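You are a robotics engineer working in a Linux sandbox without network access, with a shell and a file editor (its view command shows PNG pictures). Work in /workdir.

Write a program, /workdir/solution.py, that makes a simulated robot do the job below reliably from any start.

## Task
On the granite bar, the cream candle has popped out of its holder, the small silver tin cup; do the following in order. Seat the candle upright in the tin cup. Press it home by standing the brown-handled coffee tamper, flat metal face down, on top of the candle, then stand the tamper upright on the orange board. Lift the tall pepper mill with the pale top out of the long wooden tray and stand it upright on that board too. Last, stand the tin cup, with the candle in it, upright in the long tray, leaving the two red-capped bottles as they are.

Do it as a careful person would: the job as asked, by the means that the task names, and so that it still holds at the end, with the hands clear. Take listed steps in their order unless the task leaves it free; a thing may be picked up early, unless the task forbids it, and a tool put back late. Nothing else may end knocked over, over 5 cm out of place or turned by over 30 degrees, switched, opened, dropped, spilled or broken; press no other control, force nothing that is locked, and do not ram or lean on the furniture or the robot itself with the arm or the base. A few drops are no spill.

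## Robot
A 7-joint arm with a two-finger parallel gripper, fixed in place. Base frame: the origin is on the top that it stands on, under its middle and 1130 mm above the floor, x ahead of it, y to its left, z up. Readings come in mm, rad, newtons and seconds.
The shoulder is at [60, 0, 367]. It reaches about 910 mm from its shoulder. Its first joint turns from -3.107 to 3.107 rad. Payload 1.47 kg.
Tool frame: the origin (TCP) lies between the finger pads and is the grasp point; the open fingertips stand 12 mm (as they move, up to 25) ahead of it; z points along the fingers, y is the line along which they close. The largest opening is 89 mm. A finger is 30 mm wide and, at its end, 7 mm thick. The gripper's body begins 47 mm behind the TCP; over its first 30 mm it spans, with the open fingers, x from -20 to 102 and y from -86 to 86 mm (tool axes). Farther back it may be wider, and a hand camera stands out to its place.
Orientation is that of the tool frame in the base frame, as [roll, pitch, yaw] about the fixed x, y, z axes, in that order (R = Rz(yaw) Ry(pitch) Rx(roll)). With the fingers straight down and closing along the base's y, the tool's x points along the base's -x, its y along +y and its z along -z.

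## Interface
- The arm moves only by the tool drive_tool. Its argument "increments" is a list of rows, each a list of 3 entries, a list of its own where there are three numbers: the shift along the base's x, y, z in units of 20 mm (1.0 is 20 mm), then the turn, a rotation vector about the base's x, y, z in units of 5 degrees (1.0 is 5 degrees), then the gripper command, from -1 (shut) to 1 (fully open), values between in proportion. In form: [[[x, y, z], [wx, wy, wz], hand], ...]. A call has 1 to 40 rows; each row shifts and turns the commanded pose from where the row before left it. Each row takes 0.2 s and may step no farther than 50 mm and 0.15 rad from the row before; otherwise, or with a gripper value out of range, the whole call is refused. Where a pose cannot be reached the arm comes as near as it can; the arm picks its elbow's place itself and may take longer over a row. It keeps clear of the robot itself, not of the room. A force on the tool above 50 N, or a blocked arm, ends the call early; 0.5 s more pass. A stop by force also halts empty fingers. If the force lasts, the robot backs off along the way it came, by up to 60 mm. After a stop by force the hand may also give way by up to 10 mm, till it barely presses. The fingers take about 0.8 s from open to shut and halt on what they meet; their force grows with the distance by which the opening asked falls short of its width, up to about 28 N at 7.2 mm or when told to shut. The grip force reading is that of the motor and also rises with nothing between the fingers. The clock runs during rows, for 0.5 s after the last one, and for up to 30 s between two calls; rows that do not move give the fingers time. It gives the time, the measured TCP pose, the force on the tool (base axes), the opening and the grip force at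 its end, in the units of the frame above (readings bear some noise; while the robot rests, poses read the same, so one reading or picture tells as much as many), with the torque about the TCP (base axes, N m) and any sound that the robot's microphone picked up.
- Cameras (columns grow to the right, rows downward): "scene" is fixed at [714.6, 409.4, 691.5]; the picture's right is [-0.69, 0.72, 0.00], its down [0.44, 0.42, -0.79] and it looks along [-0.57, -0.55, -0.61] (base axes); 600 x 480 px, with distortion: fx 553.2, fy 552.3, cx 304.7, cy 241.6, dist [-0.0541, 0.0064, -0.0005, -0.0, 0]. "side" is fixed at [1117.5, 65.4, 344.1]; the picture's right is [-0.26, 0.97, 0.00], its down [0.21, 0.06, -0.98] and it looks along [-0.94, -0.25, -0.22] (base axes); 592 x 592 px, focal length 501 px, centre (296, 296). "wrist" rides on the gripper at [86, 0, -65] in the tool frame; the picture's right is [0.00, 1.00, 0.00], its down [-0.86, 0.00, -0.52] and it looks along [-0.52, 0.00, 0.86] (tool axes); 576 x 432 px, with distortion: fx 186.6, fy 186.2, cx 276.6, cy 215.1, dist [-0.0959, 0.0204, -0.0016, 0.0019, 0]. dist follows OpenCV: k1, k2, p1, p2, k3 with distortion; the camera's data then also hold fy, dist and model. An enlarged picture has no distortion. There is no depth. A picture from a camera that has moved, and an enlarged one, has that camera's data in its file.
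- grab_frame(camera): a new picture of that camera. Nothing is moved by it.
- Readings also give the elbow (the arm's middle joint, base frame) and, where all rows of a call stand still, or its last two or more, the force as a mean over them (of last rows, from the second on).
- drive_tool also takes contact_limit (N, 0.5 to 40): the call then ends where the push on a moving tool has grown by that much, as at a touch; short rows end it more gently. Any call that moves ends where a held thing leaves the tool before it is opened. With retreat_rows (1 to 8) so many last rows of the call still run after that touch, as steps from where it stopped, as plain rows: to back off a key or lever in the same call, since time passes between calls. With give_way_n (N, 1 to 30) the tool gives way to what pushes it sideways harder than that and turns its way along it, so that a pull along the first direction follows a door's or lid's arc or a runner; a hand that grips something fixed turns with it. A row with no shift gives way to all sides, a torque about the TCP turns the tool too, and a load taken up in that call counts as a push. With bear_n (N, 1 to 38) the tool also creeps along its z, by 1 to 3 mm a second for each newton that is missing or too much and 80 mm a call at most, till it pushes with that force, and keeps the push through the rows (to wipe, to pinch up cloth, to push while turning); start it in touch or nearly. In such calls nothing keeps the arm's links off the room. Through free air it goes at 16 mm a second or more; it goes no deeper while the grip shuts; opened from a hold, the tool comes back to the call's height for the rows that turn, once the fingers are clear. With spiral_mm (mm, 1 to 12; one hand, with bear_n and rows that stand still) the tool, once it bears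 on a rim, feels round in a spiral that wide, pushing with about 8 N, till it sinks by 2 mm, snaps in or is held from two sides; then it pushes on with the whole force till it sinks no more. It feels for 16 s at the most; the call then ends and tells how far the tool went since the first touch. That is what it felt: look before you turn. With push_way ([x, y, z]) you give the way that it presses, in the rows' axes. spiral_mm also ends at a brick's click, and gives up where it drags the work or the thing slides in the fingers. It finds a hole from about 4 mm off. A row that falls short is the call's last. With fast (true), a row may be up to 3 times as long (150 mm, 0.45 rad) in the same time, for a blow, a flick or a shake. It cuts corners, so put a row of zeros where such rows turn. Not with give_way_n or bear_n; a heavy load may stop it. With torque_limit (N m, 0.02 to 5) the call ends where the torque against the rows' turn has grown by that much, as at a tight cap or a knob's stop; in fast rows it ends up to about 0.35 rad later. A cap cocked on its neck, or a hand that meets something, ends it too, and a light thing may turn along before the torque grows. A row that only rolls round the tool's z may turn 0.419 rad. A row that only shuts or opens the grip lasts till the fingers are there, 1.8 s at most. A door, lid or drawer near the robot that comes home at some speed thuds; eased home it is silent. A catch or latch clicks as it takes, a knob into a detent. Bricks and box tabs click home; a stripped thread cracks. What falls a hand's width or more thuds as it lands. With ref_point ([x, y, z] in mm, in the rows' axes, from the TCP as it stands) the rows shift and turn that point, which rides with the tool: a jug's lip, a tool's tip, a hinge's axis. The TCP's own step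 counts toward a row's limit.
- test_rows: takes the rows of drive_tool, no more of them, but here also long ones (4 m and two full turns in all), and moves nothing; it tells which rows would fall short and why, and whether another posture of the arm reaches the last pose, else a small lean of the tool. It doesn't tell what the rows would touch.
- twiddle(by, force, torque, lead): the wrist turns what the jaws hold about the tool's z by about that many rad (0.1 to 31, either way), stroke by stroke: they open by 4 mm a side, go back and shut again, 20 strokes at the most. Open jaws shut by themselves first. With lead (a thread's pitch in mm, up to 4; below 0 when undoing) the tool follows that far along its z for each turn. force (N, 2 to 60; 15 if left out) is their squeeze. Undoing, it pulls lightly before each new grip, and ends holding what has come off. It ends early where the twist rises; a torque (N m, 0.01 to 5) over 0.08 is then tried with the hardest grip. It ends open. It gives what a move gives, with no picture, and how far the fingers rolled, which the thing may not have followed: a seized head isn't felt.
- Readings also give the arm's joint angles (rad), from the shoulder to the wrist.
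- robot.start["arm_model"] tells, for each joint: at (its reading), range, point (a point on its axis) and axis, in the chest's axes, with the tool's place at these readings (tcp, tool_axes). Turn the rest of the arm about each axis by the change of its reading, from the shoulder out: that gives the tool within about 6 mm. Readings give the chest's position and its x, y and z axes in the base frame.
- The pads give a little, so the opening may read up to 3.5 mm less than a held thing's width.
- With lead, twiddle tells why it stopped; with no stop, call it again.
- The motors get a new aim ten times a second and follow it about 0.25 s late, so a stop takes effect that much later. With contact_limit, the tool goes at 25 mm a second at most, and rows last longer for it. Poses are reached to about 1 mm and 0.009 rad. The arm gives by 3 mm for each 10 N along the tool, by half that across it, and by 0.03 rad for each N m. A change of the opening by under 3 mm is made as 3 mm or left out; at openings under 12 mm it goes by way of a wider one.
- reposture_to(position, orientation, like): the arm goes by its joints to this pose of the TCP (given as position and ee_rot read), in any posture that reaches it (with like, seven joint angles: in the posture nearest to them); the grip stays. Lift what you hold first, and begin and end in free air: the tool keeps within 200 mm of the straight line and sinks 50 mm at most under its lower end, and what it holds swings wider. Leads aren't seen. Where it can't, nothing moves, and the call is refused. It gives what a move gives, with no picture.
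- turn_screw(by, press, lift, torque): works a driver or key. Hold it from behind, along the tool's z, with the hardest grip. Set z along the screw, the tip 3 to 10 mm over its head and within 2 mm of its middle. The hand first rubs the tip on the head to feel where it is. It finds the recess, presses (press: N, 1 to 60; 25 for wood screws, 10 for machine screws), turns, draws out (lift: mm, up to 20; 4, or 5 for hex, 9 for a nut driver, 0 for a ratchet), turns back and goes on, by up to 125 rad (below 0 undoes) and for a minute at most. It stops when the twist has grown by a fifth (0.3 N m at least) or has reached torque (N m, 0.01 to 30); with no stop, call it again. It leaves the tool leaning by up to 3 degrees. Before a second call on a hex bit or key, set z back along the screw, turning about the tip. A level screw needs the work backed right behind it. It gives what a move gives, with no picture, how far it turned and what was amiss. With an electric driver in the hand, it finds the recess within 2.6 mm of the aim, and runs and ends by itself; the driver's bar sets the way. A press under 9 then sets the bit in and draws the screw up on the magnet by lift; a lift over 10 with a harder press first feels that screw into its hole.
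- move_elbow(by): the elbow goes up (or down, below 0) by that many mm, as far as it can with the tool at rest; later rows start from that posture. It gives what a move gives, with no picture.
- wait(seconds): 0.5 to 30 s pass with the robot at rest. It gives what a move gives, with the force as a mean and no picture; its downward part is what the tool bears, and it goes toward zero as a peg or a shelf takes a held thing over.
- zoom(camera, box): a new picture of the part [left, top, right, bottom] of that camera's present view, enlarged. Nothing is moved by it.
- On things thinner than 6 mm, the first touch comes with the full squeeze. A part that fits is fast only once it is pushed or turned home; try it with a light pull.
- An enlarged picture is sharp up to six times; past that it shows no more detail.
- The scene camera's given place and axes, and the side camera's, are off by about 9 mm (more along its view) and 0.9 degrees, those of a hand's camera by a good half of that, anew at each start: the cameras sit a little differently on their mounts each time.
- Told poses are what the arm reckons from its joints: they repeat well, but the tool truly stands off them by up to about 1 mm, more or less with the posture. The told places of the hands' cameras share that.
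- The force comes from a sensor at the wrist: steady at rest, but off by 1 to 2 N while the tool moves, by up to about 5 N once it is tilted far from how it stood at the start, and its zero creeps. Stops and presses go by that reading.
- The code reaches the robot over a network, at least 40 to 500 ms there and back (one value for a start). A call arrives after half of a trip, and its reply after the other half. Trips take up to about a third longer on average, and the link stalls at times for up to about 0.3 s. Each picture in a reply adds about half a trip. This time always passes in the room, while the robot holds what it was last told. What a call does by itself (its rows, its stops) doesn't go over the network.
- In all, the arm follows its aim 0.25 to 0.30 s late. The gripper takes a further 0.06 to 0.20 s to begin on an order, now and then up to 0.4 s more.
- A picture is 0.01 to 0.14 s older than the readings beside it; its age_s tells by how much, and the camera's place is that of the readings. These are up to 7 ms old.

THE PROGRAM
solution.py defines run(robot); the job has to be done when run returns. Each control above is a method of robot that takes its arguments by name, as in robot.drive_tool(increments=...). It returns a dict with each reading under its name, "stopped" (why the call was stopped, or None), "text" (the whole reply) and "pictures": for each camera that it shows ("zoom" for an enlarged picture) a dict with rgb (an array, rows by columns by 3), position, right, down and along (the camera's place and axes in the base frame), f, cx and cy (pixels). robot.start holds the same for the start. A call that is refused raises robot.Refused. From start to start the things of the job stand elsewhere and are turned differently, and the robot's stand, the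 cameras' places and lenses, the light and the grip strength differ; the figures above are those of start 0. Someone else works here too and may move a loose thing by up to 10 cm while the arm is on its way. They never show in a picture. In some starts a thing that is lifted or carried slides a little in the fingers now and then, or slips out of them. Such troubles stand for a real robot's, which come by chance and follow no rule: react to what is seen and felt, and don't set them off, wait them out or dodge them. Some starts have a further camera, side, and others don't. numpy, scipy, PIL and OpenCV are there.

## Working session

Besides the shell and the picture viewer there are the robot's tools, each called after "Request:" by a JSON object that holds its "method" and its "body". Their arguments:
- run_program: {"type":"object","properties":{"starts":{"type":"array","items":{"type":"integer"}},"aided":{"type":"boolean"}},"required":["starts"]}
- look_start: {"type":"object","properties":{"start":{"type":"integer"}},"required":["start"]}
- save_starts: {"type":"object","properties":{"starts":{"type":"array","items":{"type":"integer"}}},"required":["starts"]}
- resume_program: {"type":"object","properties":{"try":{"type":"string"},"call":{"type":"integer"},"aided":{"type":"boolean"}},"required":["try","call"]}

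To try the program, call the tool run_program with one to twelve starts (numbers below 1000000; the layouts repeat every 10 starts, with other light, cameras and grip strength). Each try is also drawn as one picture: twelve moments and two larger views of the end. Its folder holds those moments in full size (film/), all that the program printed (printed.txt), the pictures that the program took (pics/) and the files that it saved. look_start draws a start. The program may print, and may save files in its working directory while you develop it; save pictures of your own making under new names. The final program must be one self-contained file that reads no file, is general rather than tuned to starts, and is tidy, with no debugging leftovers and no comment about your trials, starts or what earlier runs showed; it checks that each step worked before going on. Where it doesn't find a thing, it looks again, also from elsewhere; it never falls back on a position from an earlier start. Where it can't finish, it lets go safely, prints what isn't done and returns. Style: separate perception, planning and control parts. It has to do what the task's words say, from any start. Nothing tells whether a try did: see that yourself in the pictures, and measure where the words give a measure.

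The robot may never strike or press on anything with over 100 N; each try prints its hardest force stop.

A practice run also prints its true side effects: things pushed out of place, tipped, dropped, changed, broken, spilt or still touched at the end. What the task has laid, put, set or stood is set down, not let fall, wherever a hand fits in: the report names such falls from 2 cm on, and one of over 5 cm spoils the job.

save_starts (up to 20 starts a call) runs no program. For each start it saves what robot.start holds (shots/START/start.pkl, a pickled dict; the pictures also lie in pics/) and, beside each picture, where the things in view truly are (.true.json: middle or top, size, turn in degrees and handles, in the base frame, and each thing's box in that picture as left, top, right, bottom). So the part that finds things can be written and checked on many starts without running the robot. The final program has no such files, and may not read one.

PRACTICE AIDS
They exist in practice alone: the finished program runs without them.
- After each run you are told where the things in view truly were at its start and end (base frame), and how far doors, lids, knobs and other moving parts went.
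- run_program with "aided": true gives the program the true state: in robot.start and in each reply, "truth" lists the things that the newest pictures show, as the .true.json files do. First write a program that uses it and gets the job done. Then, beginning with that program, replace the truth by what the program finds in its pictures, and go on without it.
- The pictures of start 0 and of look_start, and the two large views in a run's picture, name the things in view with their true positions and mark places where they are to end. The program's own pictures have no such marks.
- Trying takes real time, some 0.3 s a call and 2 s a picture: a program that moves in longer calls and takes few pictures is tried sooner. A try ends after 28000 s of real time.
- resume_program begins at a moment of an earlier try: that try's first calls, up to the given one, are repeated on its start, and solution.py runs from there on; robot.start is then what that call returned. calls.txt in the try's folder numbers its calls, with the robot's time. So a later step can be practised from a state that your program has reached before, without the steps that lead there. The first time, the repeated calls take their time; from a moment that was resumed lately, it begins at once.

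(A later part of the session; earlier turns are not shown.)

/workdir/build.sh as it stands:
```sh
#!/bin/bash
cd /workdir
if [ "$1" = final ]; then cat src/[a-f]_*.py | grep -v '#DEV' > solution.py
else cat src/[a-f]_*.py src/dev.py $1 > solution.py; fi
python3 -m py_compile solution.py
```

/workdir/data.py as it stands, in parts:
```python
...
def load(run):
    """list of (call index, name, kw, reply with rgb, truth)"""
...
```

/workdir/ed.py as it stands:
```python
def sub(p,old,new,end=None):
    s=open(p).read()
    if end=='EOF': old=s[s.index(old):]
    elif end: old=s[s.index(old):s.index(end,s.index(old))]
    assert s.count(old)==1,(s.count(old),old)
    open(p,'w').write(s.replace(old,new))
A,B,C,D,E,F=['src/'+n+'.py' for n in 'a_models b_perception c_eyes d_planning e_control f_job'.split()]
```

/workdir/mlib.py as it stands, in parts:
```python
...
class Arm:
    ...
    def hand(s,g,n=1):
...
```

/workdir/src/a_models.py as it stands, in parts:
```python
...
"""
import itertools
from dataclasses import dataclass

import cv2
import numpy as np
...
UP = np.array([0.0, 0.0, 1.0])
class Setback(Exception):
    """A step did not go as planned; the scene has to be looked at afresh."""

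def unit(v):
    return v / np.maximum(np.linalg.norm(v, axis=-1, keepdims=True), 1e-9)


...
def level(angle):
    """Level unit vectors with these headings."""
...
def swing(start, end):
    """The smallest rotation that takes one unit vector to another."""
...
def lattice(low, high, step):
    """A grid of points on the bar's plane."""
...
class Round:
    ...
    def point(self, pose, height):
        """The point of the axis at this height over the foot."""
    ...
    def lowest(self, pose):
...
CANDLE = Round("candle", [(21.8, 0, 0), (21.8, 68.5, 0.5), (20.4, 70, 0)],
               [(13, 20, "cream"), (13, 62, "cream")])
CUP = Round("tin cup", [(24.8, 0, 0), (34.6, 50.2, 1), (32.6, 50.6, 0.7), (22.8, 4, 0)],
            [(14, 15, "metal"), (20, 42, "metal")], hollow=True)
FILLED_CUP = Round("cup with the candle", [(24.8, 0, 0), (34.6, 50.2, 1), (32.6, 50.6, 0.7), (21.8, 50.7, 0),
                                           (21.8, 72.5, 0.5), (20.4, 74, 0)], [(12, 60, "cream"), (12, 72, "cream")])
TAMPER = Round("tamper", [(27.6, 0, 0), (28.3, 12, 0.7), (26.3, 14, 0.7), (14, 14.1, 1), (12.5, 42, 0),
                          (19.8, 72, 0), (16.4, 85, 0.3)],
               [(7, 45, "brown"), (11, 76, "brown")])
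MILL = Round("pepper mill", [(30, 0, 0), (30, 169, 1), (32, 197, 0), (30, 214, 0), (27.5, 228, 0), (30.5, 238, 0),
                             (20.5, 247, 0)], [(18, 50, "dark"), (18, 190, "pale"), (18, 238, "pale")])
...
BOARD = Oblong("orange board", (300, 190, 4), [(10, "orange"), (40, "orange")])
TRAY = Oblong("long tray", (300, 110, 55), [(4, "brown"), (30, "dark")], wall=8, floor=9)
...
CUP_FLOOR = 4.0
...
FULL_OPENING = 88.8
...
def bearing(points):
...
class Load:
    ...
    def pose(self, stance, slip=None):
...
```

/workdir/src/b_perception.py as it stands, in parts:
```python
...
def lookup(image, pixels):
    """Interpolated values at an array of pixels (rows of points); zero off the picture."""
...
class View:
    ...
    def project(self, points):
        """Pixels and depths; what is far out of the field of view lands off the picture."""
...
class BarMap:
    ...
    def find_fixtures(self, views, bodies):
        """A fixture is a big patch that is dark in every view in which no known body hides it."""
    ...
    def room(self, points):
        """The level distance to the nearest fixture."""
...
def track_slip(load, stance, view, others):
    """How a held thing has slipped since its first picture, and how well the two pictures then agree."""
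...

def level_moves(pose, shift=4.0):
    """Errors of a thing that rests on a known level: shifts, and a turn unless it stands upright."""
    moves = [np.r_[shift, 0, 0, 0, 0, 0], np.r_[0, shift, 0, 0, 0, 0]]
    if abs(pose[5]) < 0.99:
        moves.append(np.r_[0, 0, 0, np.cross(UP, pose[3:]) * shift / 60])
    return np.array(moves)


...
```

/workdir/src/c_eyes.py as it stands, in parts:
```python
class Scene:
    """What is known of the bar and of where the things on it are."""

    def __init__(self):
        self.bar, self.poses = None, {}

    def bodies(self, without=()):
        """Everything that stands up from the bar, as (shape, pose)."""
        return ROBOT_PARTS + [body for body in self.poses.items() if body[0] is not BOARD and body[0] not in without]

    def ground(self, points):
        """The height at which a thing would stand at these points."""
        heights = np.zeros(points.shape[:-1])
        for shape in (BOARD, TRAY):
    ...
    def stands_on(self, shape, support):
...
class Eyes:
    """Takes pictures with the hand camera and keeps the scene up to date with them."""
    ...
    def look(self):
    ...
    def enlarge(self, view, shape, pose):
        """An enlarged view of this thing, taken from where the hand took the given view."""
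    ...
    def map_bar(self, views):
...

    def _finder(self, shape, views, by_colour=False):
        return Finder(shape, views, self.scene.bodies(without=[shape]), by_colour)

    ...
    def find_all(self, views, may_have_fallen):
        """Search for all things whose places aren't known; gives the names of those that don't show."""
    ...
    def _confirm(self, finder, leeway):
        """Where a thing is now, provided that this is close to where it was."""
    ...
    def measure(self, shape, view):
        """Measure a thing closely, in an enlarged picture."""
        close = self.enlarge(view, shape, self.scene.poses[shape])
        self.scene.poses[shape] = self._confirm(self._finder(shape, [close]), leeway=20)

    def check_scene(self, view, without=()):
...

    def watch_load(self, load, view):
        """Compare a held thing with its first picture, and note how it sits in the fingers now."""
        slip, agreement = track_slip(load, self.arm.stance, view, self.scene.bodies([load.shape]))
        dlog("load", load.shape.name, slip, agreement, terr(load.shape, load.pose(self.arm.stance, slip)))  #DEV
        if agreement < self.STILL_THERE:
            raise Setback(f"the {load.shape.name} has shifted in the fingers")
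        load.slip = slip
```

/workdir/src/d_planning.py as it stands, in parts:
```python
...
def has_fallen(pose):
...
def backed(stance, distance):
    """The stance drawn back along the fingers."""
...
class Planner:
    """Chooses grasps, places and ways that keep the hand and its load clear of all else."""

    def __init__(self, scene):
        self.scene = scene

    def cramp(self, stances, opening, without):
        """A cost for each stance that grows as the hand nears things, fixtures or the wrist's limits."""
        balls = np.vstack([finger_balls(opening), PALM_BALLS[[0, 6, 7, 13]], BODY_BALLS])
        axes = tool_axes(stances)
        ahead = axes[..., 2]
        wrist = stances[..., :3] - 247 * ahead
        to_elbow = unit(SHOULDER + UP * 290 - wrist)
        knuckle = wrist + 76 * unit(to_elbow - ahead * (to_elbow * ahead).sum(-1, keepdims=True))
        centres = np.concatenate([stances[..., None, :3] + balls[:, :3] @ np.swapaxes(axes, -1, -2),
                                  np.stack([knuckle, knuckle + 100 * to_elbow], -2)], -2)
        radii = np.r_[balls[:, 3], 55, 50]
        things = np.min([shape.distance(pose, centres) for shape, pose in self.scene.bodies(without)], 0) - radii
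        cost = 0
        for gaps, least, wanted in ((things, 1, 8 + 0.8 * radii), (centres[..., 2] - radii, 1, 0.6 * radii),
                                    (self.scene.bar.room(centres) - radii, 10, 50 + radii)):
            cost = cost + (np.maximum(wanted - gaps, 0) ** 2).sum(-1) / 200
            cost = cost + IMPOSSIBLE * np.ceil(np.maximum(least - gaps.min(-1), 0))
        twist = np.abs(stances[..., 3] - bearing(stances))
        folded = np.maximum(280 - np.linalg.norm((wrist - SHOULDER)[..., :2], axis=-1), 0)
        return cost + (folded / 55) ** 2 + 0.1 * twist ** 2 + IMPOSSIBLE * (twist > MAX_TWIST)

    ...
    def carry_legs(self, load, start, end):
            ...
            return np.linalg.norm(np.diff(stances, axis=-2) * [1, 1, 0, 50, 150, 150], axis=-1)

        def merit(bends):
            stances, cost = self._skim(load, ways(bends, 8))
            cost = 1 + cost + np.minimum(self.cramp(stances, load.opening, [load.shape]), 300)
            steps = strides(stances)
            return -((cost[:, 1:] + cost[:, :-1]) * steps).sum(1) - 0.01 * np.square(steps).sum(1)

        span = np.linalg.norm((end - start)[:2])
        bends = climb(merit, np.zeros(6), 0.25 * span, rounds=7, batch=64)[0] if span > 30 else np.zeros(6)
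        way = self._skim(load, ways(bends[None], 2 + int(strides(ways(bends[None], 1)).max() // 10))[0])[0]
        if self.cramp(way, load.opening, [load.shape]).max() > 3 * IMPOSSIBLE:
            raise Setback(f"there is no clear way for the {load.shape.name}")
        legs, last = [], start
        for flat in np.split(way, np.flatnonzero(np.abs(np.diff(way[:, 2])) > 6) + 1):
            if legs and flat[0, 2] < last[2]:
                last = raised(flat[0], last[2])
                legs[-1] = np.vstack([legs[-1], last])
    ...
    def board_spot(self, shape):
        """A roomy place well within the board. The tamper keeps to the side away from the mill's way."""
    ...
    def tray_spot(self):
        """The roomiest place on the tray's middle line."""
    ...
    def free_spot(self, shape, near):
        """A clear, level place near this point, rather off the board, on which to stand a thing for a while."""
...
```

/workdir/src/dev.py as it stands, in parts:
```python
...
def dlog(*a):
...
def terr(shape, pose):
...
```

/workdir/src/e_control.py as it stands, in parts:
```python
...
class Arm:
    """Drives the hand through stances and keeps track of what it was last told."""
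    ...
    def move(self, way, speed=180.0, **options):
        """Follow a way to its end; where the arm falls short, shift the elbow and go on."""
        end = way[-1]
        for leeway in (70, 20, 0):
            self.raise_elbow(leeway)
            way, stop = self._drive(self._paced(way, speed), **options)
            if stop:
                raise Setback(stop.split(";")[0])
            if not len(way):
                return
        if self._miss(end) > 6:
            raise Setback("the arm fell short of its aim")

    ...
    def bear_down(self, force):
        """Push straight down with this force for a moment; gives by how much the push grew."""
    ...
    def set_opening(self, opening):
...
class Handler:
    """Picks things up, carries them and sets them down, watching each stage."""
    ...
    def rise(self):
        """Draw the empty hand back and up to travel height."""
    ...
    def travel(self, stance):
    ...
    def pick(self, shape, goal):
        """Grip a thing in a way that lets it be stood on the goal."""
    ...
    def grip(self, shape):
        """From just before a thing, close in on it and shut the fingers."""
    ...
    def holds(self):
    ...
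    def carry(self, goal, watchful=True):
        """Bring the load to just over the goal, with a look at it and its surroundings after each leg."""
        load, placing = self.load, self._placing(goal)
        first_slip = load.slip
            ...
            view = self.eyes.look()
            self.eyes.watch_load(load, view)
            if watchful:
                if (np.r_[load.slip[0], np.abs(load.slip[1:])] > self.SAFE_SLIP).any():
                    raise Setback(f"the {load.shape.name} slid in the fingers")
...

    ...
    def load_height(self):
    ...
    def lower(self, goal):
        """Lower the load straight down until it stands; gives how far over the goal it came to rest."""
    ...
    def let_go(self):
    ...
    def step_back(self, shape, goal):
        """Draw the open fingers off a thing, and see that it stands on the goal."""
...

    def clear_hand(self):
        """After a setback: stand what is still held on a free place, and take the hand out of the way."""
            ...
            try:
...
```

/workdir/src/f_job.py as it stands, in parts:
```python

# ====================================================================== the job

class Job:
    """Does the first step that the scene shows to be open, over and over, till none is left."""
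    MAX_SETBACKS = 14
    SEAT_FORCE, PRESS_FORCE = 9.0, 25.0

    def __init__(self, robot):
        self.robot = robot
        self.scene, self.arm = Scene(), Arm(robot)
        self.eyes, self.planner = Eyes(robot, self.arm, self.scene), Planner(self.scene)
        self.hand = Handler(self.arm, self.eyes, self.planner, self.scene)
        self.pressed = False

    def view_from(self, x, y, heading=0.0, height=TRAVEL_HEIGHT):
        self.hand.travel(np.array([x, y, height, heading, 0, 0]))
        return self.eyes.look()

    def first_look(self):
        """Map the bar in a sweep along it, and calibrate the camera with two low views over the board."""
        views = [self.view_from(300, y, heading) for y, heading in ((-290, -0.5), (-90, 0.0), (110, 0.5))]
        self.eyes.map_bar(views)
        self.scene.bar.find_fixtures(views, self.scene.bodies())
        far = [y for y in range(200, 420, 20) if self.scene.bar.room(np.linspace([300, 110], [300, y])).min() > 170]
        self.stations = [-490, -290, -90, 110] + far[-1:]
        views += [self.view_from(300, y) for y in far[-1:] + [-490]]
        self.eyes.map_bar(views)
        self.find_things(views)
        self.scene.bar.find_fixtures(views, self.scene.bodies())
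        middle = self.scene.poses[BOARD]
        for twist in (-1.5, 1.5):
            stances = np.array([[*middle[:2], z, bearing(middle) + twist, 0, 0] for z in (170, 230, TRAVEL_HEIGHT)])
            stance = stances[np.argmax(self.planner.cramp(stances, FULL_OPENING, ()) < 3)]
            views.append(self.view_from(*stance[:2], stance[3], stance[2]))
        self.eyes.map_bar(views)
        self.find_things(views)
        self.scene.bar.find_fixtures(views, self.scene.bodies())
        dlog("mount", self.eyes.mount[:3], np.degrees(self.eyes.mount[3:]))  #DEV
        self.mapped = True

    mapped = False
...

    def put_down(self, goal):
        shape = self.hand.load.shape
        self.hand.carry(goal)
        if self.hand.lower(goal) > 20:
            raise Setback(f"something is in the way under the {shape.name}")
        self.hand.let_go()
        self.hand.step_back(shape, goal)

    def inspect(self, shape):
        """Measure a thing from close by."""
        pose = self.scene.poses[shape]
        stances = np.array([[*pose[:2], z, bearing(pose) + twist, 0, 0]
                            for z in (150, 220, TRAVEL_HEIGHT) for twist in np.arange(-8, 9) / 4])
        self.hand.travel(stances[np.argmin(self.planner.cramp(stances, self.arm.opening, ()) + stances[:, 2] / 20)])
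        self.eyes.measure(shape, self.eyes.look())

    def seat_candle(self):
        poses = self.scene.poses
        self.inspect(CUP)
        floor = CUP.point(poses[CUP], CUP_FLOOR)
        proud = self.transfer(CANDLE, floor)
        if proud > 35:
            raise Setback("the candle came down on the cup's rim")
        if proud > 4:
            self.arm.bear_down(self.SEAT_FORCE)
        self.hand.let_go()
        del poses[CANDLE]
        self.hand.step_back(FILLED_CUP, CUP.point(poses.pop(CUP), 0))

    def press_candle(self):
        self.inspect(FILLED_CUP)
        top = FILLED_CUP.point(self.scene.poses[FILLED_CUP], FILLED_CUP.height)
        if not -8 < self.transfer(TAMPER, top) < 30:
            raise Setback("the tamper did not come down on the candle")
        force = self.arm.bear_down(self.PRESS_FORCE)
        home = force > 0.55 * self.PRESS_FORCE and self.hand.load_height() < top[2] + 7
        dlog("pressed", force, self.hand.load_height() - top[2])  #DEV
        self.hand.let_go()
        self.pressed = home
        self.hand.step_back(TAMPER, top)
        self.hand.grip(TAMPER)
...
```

View /workdir/tmp/a.png

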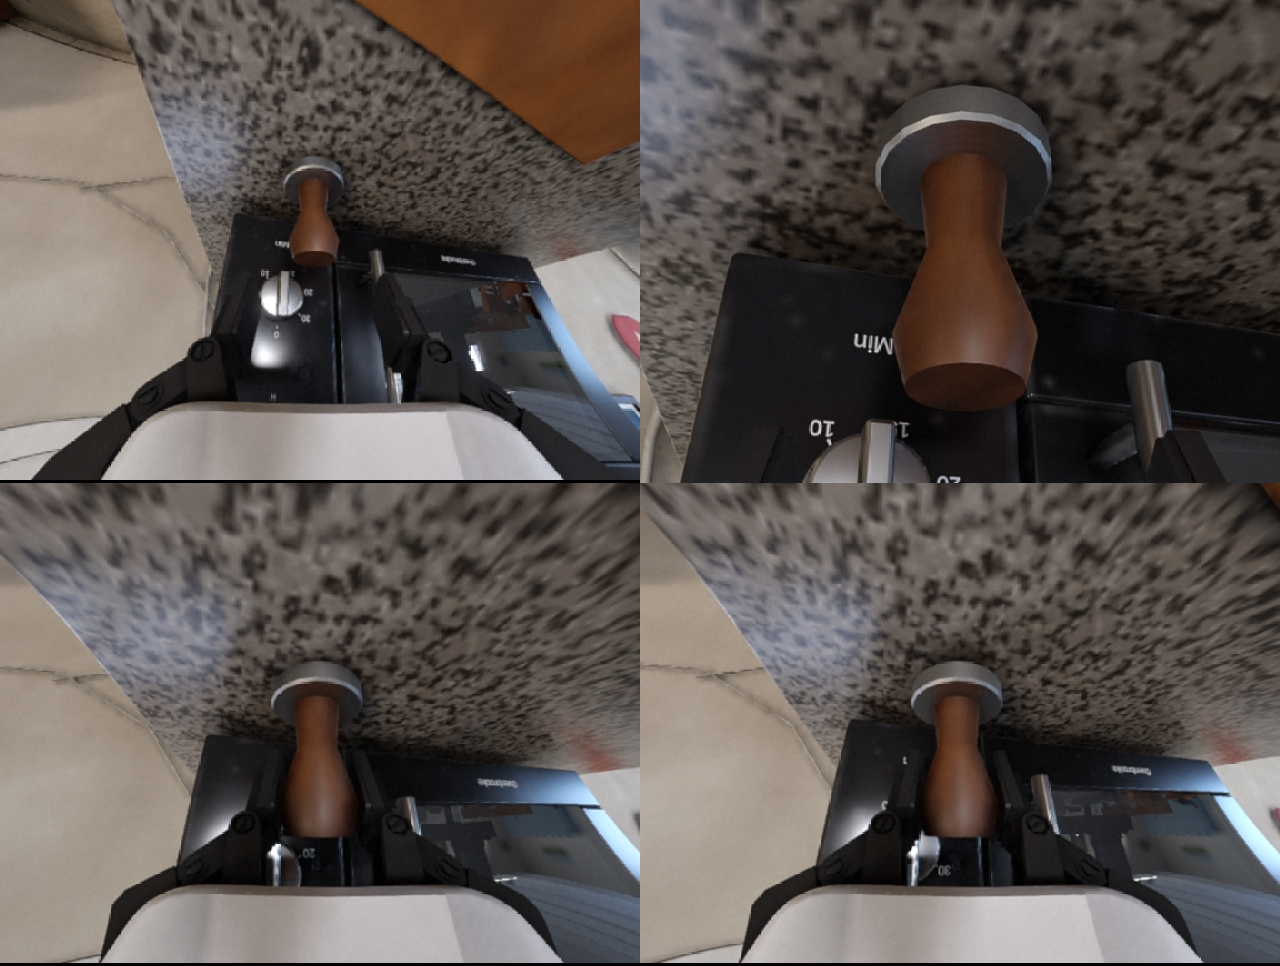

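```bash
cd /workdir && cp -r src src_bak_010 && python3 - <<'E'
from ed import *
# --- planning
sub(D,'''    def __init__(self, scene):
        self.scene = scene

    def cramp(self, stances, opening, without):
        """A cost for each stance that grows as the hand nears things, fixtures or the wrist's limits."""''',
'''    def __init__(self, scene):
        self.scene = scene

    def cramp(self, stances, opening, without):
        """A cost for each stance that grows as the hand nears things, fixtures, a bump or the wrist's limits."""''')
sub(D,'''        twist = np.abs(stances[..., 3] - bearing(stances))
''','''        for bump in self.scene.bumps:
            cost = cost + 30 * np.exp(-np.square((stances - bump) / [50, 50, 50, 0.4, 0.4, 0.4]).sum(-1))
        twist = np.abs(stances[..., 3] - bearing(stances))
''')
sub(D,'''        span = np.linalg.norm((end - start)[:2])
''','''        if self.scene.bar.room(start) < 90:  # lift off along the fingers, away from a fixture's knobs
            start = backed(start, 24)
        span = np.linalg.norm((end - start)[:2])
''')
# --- eyes
sub(C,'''    """What is known of the bar and of where the things on it are."""

    def __init__(self):
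        self.bar, self.poses = None, {}
''','''    """What is known of the bar, of where the things on it are, and of stances in which the hand met something."""

    def __init__(self):
        self.bar, self.poses, self.bumps = None, {}, []
''')
sub(C,'''    def _finder(self, shape''','''    def map_fixtures(self, views):
        self.scene.bar.find_fixtures(views, self.scene.bodies())

    def _finder(self, shape''')
sub(C,'''        """Measure a thing closely, in an enlarged picture."""
        close = self.enlarge(view, shape, self.scene.poses[shape])
        self.scene.poses[shape] = self._confirm(self._finder(shape, [close]), leeway=20)
''','''        """Measure a thing closely, in an enlarged view; gives that view."""
        close = self.enlarge(view, shape, self.scene.poses[shape])
        self.scene.poses[shape] = self._confirm(self._finder(shape, [close]), leeway=20)
        return close
''')
sub(C,'''    def watch_load(self, load, view):''','''    def watch_load(self, load, view):
        """Note how a held thing sits in the fingers now, by its first picture; tells whether that could be seen."""
        slip, agreement = track_slip(load, self.arm.stance, view, self.scene.bodies([load.shape]))
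        dlog("load", load.shape.name, slip, agreement, terr(load.shape, load.pose(self.arm.stance, slip)))  #DEV
        if agreement > self.STILL_THERE:
            load.slip = slip
        return agreement > self.STILL_THERE
''','EOF')
sub(B,'''def level_moves(pose''','''def wick_contrast(view, pose):
    """How plainly a dark spot shows in the middle of the end of the candle that this pose calls its top."""
    middle = CANDLE.point(pose, CANDLE.height) + lattice((-8, -8), (8, 8), 0.4) @ swing(UP, pose[3:]).T
    grey = lookup(view.logs.mean(2), view.project(middle)[0])
    return np.median(grey) - np.percentile(grey, 1)


def level_moves(pose''')
# --- control
sub(A,'''def unit(v):''','''class Bump(Setback):
    """The hand met something where it expected free air."""


def unit(v):''')
sub(E,'''            if stop:
                raise Setback(stop.split(";")[0])
            if not len(way):''','''            if stop:
                raise Bump("the hand met something") if "force" in stop else Setback(stop.split(";")[0])
            if not len(way):''')
sub(E,'''            self.eyes.watch_load(load, view)
            if watchful:
                if (np.r_[load.slip[0], np.abs(load.slip[1:])] > self.SAFE_SLIP).any():''','''            tracked = self.eyes.watch_load(load, view)
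            if watchful:
                if not tracked or (np.r_[load.slip[0], np.abs(load.slip[1:])] > self.SAFE_SLIP).any():''')
sub(E,'''    def clear_hand(self):''','''    def put_down(self, goal):
        """Stand the load on the goal and take the fingers off it."""
        shape = self.load.shape
        self.carry(goal)
        if self.lower(goal) > 20:
            raise Setback(f"something is in the way under the {shape.name}")
        self.let_go()
        self.step_back(shape, goal)

    def clear_hand(self):
        """Stand what is still held on a free place, or else straight down, and take the hand out of the way."""
        if self.load:
            self.arm.set_opening(0)
        if self.holds():
            with contextlib.suppress(Setback):
                self.carry(self.planner.free_spot(self.load.shape, self.load.pose(self.arm.stance)), watchful=False)
            with contextlib.suppress(Setback):
                self.lower(np.zeros(3))
        if self.holds():
            self.let_go()
        self.load = None
        self.rise()


class Scout:
    """Takes the hand camera to where it can find and measure things."""
    SWEEP_X = 300

    def __init__(self, hand):
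        self.hand, self.arm, self.eyes, self.planner, self.scene = hand, hand.arm, hand.eyes, hand.planner, hand.scene
        self.stations, self.surveyed = [-490, -290, -90, 110], False

    def _view_from(self, stance):
        self.hand.travel(stance)
        return self.eyes.look()

    def _overview(self, y, heading=0.0, x=SWEEP_X):
        return self._view_from(np.array([x, y, TRAVEL_HEIGHT, heading, 0, 0]))

    def _survey(self):
        """Map the bar in a sweep along it, and calibrate the camera with two low views over the board."""
        views = [self._overview(y, heading) for y, heading in zip(self.stations[1:], (-0.5, 0.0, 0.5))]
        self.eyes.map_bar(views)
        self.eyes.map_fixtures(views)
        onward = [y for y in range(self.stations[-1] + 90, 420, 20)
                  if self.scene.bar.room(np.linspace([self.SWEEP_X, self.stations[-1]], [self.SWEEP_X, y])).min() > 170]
        self.stations += onward[-1:]
        views += [self._overview(y) for y in onward[-1:] + self.stations[:1]]
        self._map(views)
        board = self.scene.poses[BOARD]
        for twist in (-1.5, 1.5):
            stances = np.array([[*board[:2], z, bearing(board) + twist, 0, 0] for z in (170, 230, TRAVEL_HEIGHT)])
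            views.append(self._view_from(stances[np.argmin(np.maximum(self.planner.cramp(stances, FULL_OPENING, ()), 3))]))
        self._map(views)
        dlog("mount", self.eyes.mount[:3], np.degrees(self.eyes.mount[3:]))  #DEV
        self.surveyed = True

    def _map(self, views):
        self.eyes.map_bar(views)
        self._find_things(views)
        self.eyes.map_fixtures(views)

    def _find_things(self, views):
        """Find all things afresh; for one that doesn't show, look again from elsewhere."""
        self.scene.poses.clear()
        missing = self.eyes.find_all(views, may_have_fallen=self.surveyed)
        for (x, heading), y in itertools.product(((380, 0.9), (240, -0.9)), self.stations):
            if missing:
                views.append(self._overview(y, heading, x))
                missing = self.eyes.find_all(views, may_have_fallen=True)
        if missing:
            raise Setback(f"the {missing[0]} is nowhere to be seen")

    def look_round(self):
        self.hand.rise()
        self.arm.set_opening(FULL_OPENING)
        if self.surveyed:
            nearest_first = sorted(self.stations, reverse=bool(self.arm.aim[1] > np.mean(self.stations)))
            self._find_things([self._overview(y) for y in nearest_first])
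        else:
            self._survey()

    def inspect(self, shape, side=(0, 0)):
        """Measure a thing from close over it, or more from the side of this level direction; gives the view."""
        spot = self.scene.poses[shape][:2] + np.multiply(side, 80)
        stances = np.array([[*spot, z, bearing(spot) + twist, 0, 0]
                            for z in (150, 220, TRAVEL_HEIGHT) for twist in np.arange(-8, 9) / 4])
        costs = self.planner.cramp(stances, self.arm.opening, ()) + stances[:, 2] / 20
        best = stances[np.argmin(costs - 10 * level(stances[:, 3])[:, :2] @ side)]
        return self.eyes.measure(shape, self._view_from(best))

    def find_wick(self):
        """Look at both ends of the fallen candle, and let its axis point to the one with the wick."""
        poses, contrasts, flip = self.scene.poses, [], [1, 1, 1, -1, -1, -1]
        for _ in range(2):
            poses[CANDLE] = poses[CANDLE] * flip
            view = self.inspect(CANDLE, side=poses[CANDLE][3:5])
            contrasts.append(wick_contrast(view, poses[CANDLE]))
        dlog("wick", np.array(contrasts))  #DEV
        if contrasts[0] > contrasts[1]:
            poses[CANDLE] = poses[CANDLE] * flip
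''','EOF')
sub(A,'import itertools\n','import contextlib\nimport itertools\n')
open(F,'w').write('''

# ====================================================================== the job

class Job:
    """Does the first step that the scene shows to be open, over and over, till a fresh look round shows none."""
    MAX_ROUNDS, MAX_SETBACKS = 50, 12
    SEAT_FORCE, PRESS_FORCE = 9.0, 25.0

    def __init__(self, robot):
        self.mishaps = Setback, robot.Refused
        self.scene, self.arm = Scene(), Arm(robot)
        self.planner = Planner(self.scene)
        self.hand = Handler(self.arm, Eyes(robot, self.arm, self.scene), self.planner, self.scene)
        self.scout = Scout(self.hand)
        self.pressed = False

    def stand(self, shape, goal):
        self.hand.pick(shape, goal)
        self.hand.put_down(goal)

    def stand_up(self, shape):
        if shape is CANDLE and abs(self.scene.poses[CANDLE][5]) < 0.3:
            self.scout.find_wick()
        self.stand(shape, self.planner.free_spot(shape, self.scene.poses[shape]))

    def stand_on_board(self, shape):
        self.stand(shape, self.planner.board_spot(shape))

    def stand_in_tray(self, shape):
        self.stand(shape, self.planner.tray_spot())

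    def bring_down(self, shape, goal):
        """Bring a thing down on the goal and keep hold of it; gives how far over the goal it rests."""
        self.hand.pick(shape, goal)
        self.hand.carry(goal)
        return self.hand.lower(goal)

    def seat_candle(self):
        poses = self.scene.poses
        self.scout.inspect(CUP)
        proud = self.bring_down(CANDLE, CUP.point(poses[CUP], CUP_FLOOR))
        if proud > 35:
            raise Setback("the candle came down on the cup's rim")
        if proud > 4:
            self.arm.bear_down(self.SEAT_FORCE)
        self.hand.let_go()
        del poses[CANDLE]
        self.hand.step_back(FILLED_CUP, CUP.point(poses.pop(CUP), 0))

    def press_candle(self):
        """Press the candle with the tamper, let the tamper stand on it, and take it on to the board."""
        self.scout.inspect(FILLED_CUP)
        top = FILLED_CUP.point(self.scene.poses[FILLED_CUP], FILLED_CUP.height)
        if not -8 < self.bring_down(TAMPER, top) < 30:
            raise Setback("the tamper did not come down on the candle")
        force = self.arm.bear_down(self.PRESS_FORCE)
        self.pressed = force > 0.55 * self.PRESS_FORCE and self.hand.load_height() < top[2] + 7
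        dlog("pressed", force, self.hand.load_height() - top[2])  #DEV
        self.hand.let_go()
        self.hand.step_back(TAMPER, top)
        self.hand.grip(TAMPER)
        self.hand.put_down(self.planner.board_spot(TAMPER) if self.pressed else self.planner.free_spot(TAMPER, top))

    def open_steps(self):
        """What is still to do, in order, as (words, action)."""
        scene = self.scene
        seated = FILLED_CUP in scene.poses
        self.pressed = self.pressed and seated
        steps = [(not has_fallen(scene.poses[shape]), f"stand the {shape.name} up again", partial(self.stand_up, shape))
                 for shape in HOLDS if shape in scene.poses]
        steps += [
            (seated, "seat the candle in the cup", self.seat_candle),
            (self.pressed, "press the candle home with the tamper", self.press_candle),
            (scene.stands_on(TAMPER, BOARD), "stand the tamper on the board", partial(self.stand_on_board, TAMPER)),
            (scene.stands_on(MILL, BOARD), "stand the pepper mill on the board", partial(self.stand_on_board, MILL)),
            (seated and scene.stands_on(FILLED_CUP, TRAY), "stand the cup with the candle in the tray",
             partial(self.stand_in_tray, FILLED_CUP))]
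        return [(words, action) for done, words, action in steps if not done]

    def run(self):
        left, setbacks, unsure = ["the whole job"], 0, True
        for _ in range(self.MAX_ROUNDS):
            try:
                if unsure:
                    self.hand.clear_hand()
                    self.scout.look_round()
                steps = self.open_steps()
                if unsure and not steps:
                    print("The job is done.")
                    return
                left, unsure = [words for words, _ in steps] or ["the last check"], not steps
                if steps:
                    dlog("=== STEP", steps[0][0])  #DEV
                    steps[0][1]()
            except self.mishaps as mishap:
                print(f"Setback: {mishap}")
                dlog("=== SETBACK", mishap)  #DEV
                if isinstance(mishap, Bump):
                    self.scene.bumps.append(self.arm.stance)
                setbacks, unsure = setbacks + 1, True
                if setbacks > self.MAX_SETBACKS:
                    break
        with contextlib.suppress(*self.mishaps):
            self.hand.clear_hand()
        print("Not done: " + "; ".join(left))


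def run(robot):
    Job(robot).run()
''')
sub(A,'from dataclasses import dataclass\n','from dataclasses import dataclass\nfrom functools import partial\n')
E
./build.sh; cat replay.py; grep -h "stopped in row" runs/*/log.txt | sed -E 's/.*stopped in row [0-9]+: //' | cut -c1-60 | sort | uniq -c
```

```text
"""replay(run, upto) -> namespace, job : re-runs the run's own solution.py on recorded replies until call `upto`"""
import os,sys,numpy as np
from data import load
class Stop(BaseException): pass
def replay(run,upto,src=None):
    rec=load(run); code=open(src or run+'/solution.py').read()
    class R:
        class Refused(Exception): pass
        start=rec[0][3]; n=0
        def __getattr__(s,name):
            def call(**kw):
                R.n+=1
                if R.n>upto or R.n>=len(rec): raise Stop()
                assert rec[R.n][1]==name,(R.n,rec[R.n][1],name)
                if isinstance(rec[R.n][3],str): raise R.Refused(rec[R.n][3])
                return rec[R.n][3]
            return call
    cwd=os.getcwd(); os.makedirs('tmp/rp',exist_ok=True); os.chdir('tmp/rp')
    import types; mod=types.ModuleType('sol'); sys.modules['sol']=mod; ns=mod.__dict__; exec(compile(code,'sol','exec'),ns)
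    ns['SPY']=ns['_Spy'](R()); job=ns['Job'](ns['SPY'])
    try: job.run()
    except Stop: pass
    os.chdir(cwd); return ns,job
     11 it sank and bears again, or is held from two sides; the comm
    111 the force on the tool changed by as much as was asked; the c
      2 the held thing left the tool
      2 the held thing left the tool; the commanded pose is now the 
```

```bash
cd /workdir && python3 - <<'E'
from ed import *
sub(E,'''    SWEEP_X = 300
''','''    SWEEP_X, SWEEP_YS = 300, (-490, -290, -90, 110)
''')
sub(E,"self.stations, self.surveyed = [-490, -290, -90, 110], False","self.stations, self.surveyed = self.SWEEP_YS, False")
sub(E,'''        views = [self._overview(y, heading) for y, heading in zip(self.stations[1:]''','''        first, *rest = self.SWEEP_YS
        views = [self._overview(y, heading) for y, heading in zip(rest, (-0.5, 0.0, 0.5))]
        self.eyes.map_bar(views)
        self.eyes.map_fixtures(views)
        onward = [y for y in range(200, 420, 20)
                  if self.scene.bar.room(np.linspace(self.arm.aim[:2], [self.SWEEP_X, y])).min() > 170][-1:]
        self.stations = [first, *rest, *onward]
        views += [self._overview(y) for y in [*onward, first]]
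''','''        self._map(views)
        board =''')
sub(E,'''            views.append(self._view_from(stances[np.argmin(np.maximum(self.planner.cramp(stances, FULL_OPENING, ()), 3))]))
''','''            costs = np.maximum(self.planner.cramp(stances, FULL_OPENING, ()), 3)
            views.append(self._view_from(stances[costs.argmin()]))
''')
E
cat > src/t_drop.py <<'E'

# ---- practice only: lay or drop a thing once, to exercise the recovery
_TESTS = {135: ('side', CANDLE, 1), 211: ('side', CANDLE, -1), 188: ('side', TAMPER, 1), 182: ('side', FILLED_CUP, 1), 240: ('side', MILL, 1),
          380: ('off', CANDLE, 24), 214: ('off', CANDLE, 12), 313: ('off', TAMPER, 27), 316: ('off', FILLED_CUP, 35), 431: ('off', CANDLE, 40)}
_lower = Handler.lower
def _test_lower(self, goal):
    y = SPY.rec[0][3]['tamper']['centre'][1]
    kind, shape, k = _TESTS[min(_TESTS, key=lambda v: abs(v - y))]
    if self.load.shape is not shape or getattr(self, 'tested', False):
        return _lower(self, goal)
    self.tested = True
    dlog('=== TEST', kind, shape.name, k)
    if kind == 'off':
        way = np.cross(UP, self.scene.poses[TRAY][3:]) if shape is FILLED_CUP else level(self.arm.aim[3] + np.pi)
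        self.arm.move([self.arm.aim + np.r_[way * k, 0, 0, 0]], speed=50)
    else:
        spot = self.planner.free_spot(shape, self.scene.poses[BOARD] * [1, 1, 1, 0, 0, 0] + [0, -60, 0, 0, 0, 0])
        self.carry(spot)
        s = self.arm.aim.copy(); s[2] += 30
        s[3] = np.pi / 2 if shape is MILL else s[3]
        self.arm.move([s], speed=50)
        s = s.copy(); s[4] += k * np.radians({CANDLE: 50, TAMPER: 62, FILLED_CUP: 52, MILL: 0}[shape]); s[5] += 0.35 * (shape is MILL)
        s[2] += (22 if shape is not MILL else 6) - shape.lowest(self.load.pose(s))
        self.arm.move([s], speed=50)
    self.arm.set_opening(self.load.opening + 16)
    self.load = None
    self.arm.move([backed(self.arm.aim, 70)], speed=60)
    raise Setback('test drop')
Handler.lower = _test_lower
E
./build.sh src/t_drop.py
```

```text
(no output)
```

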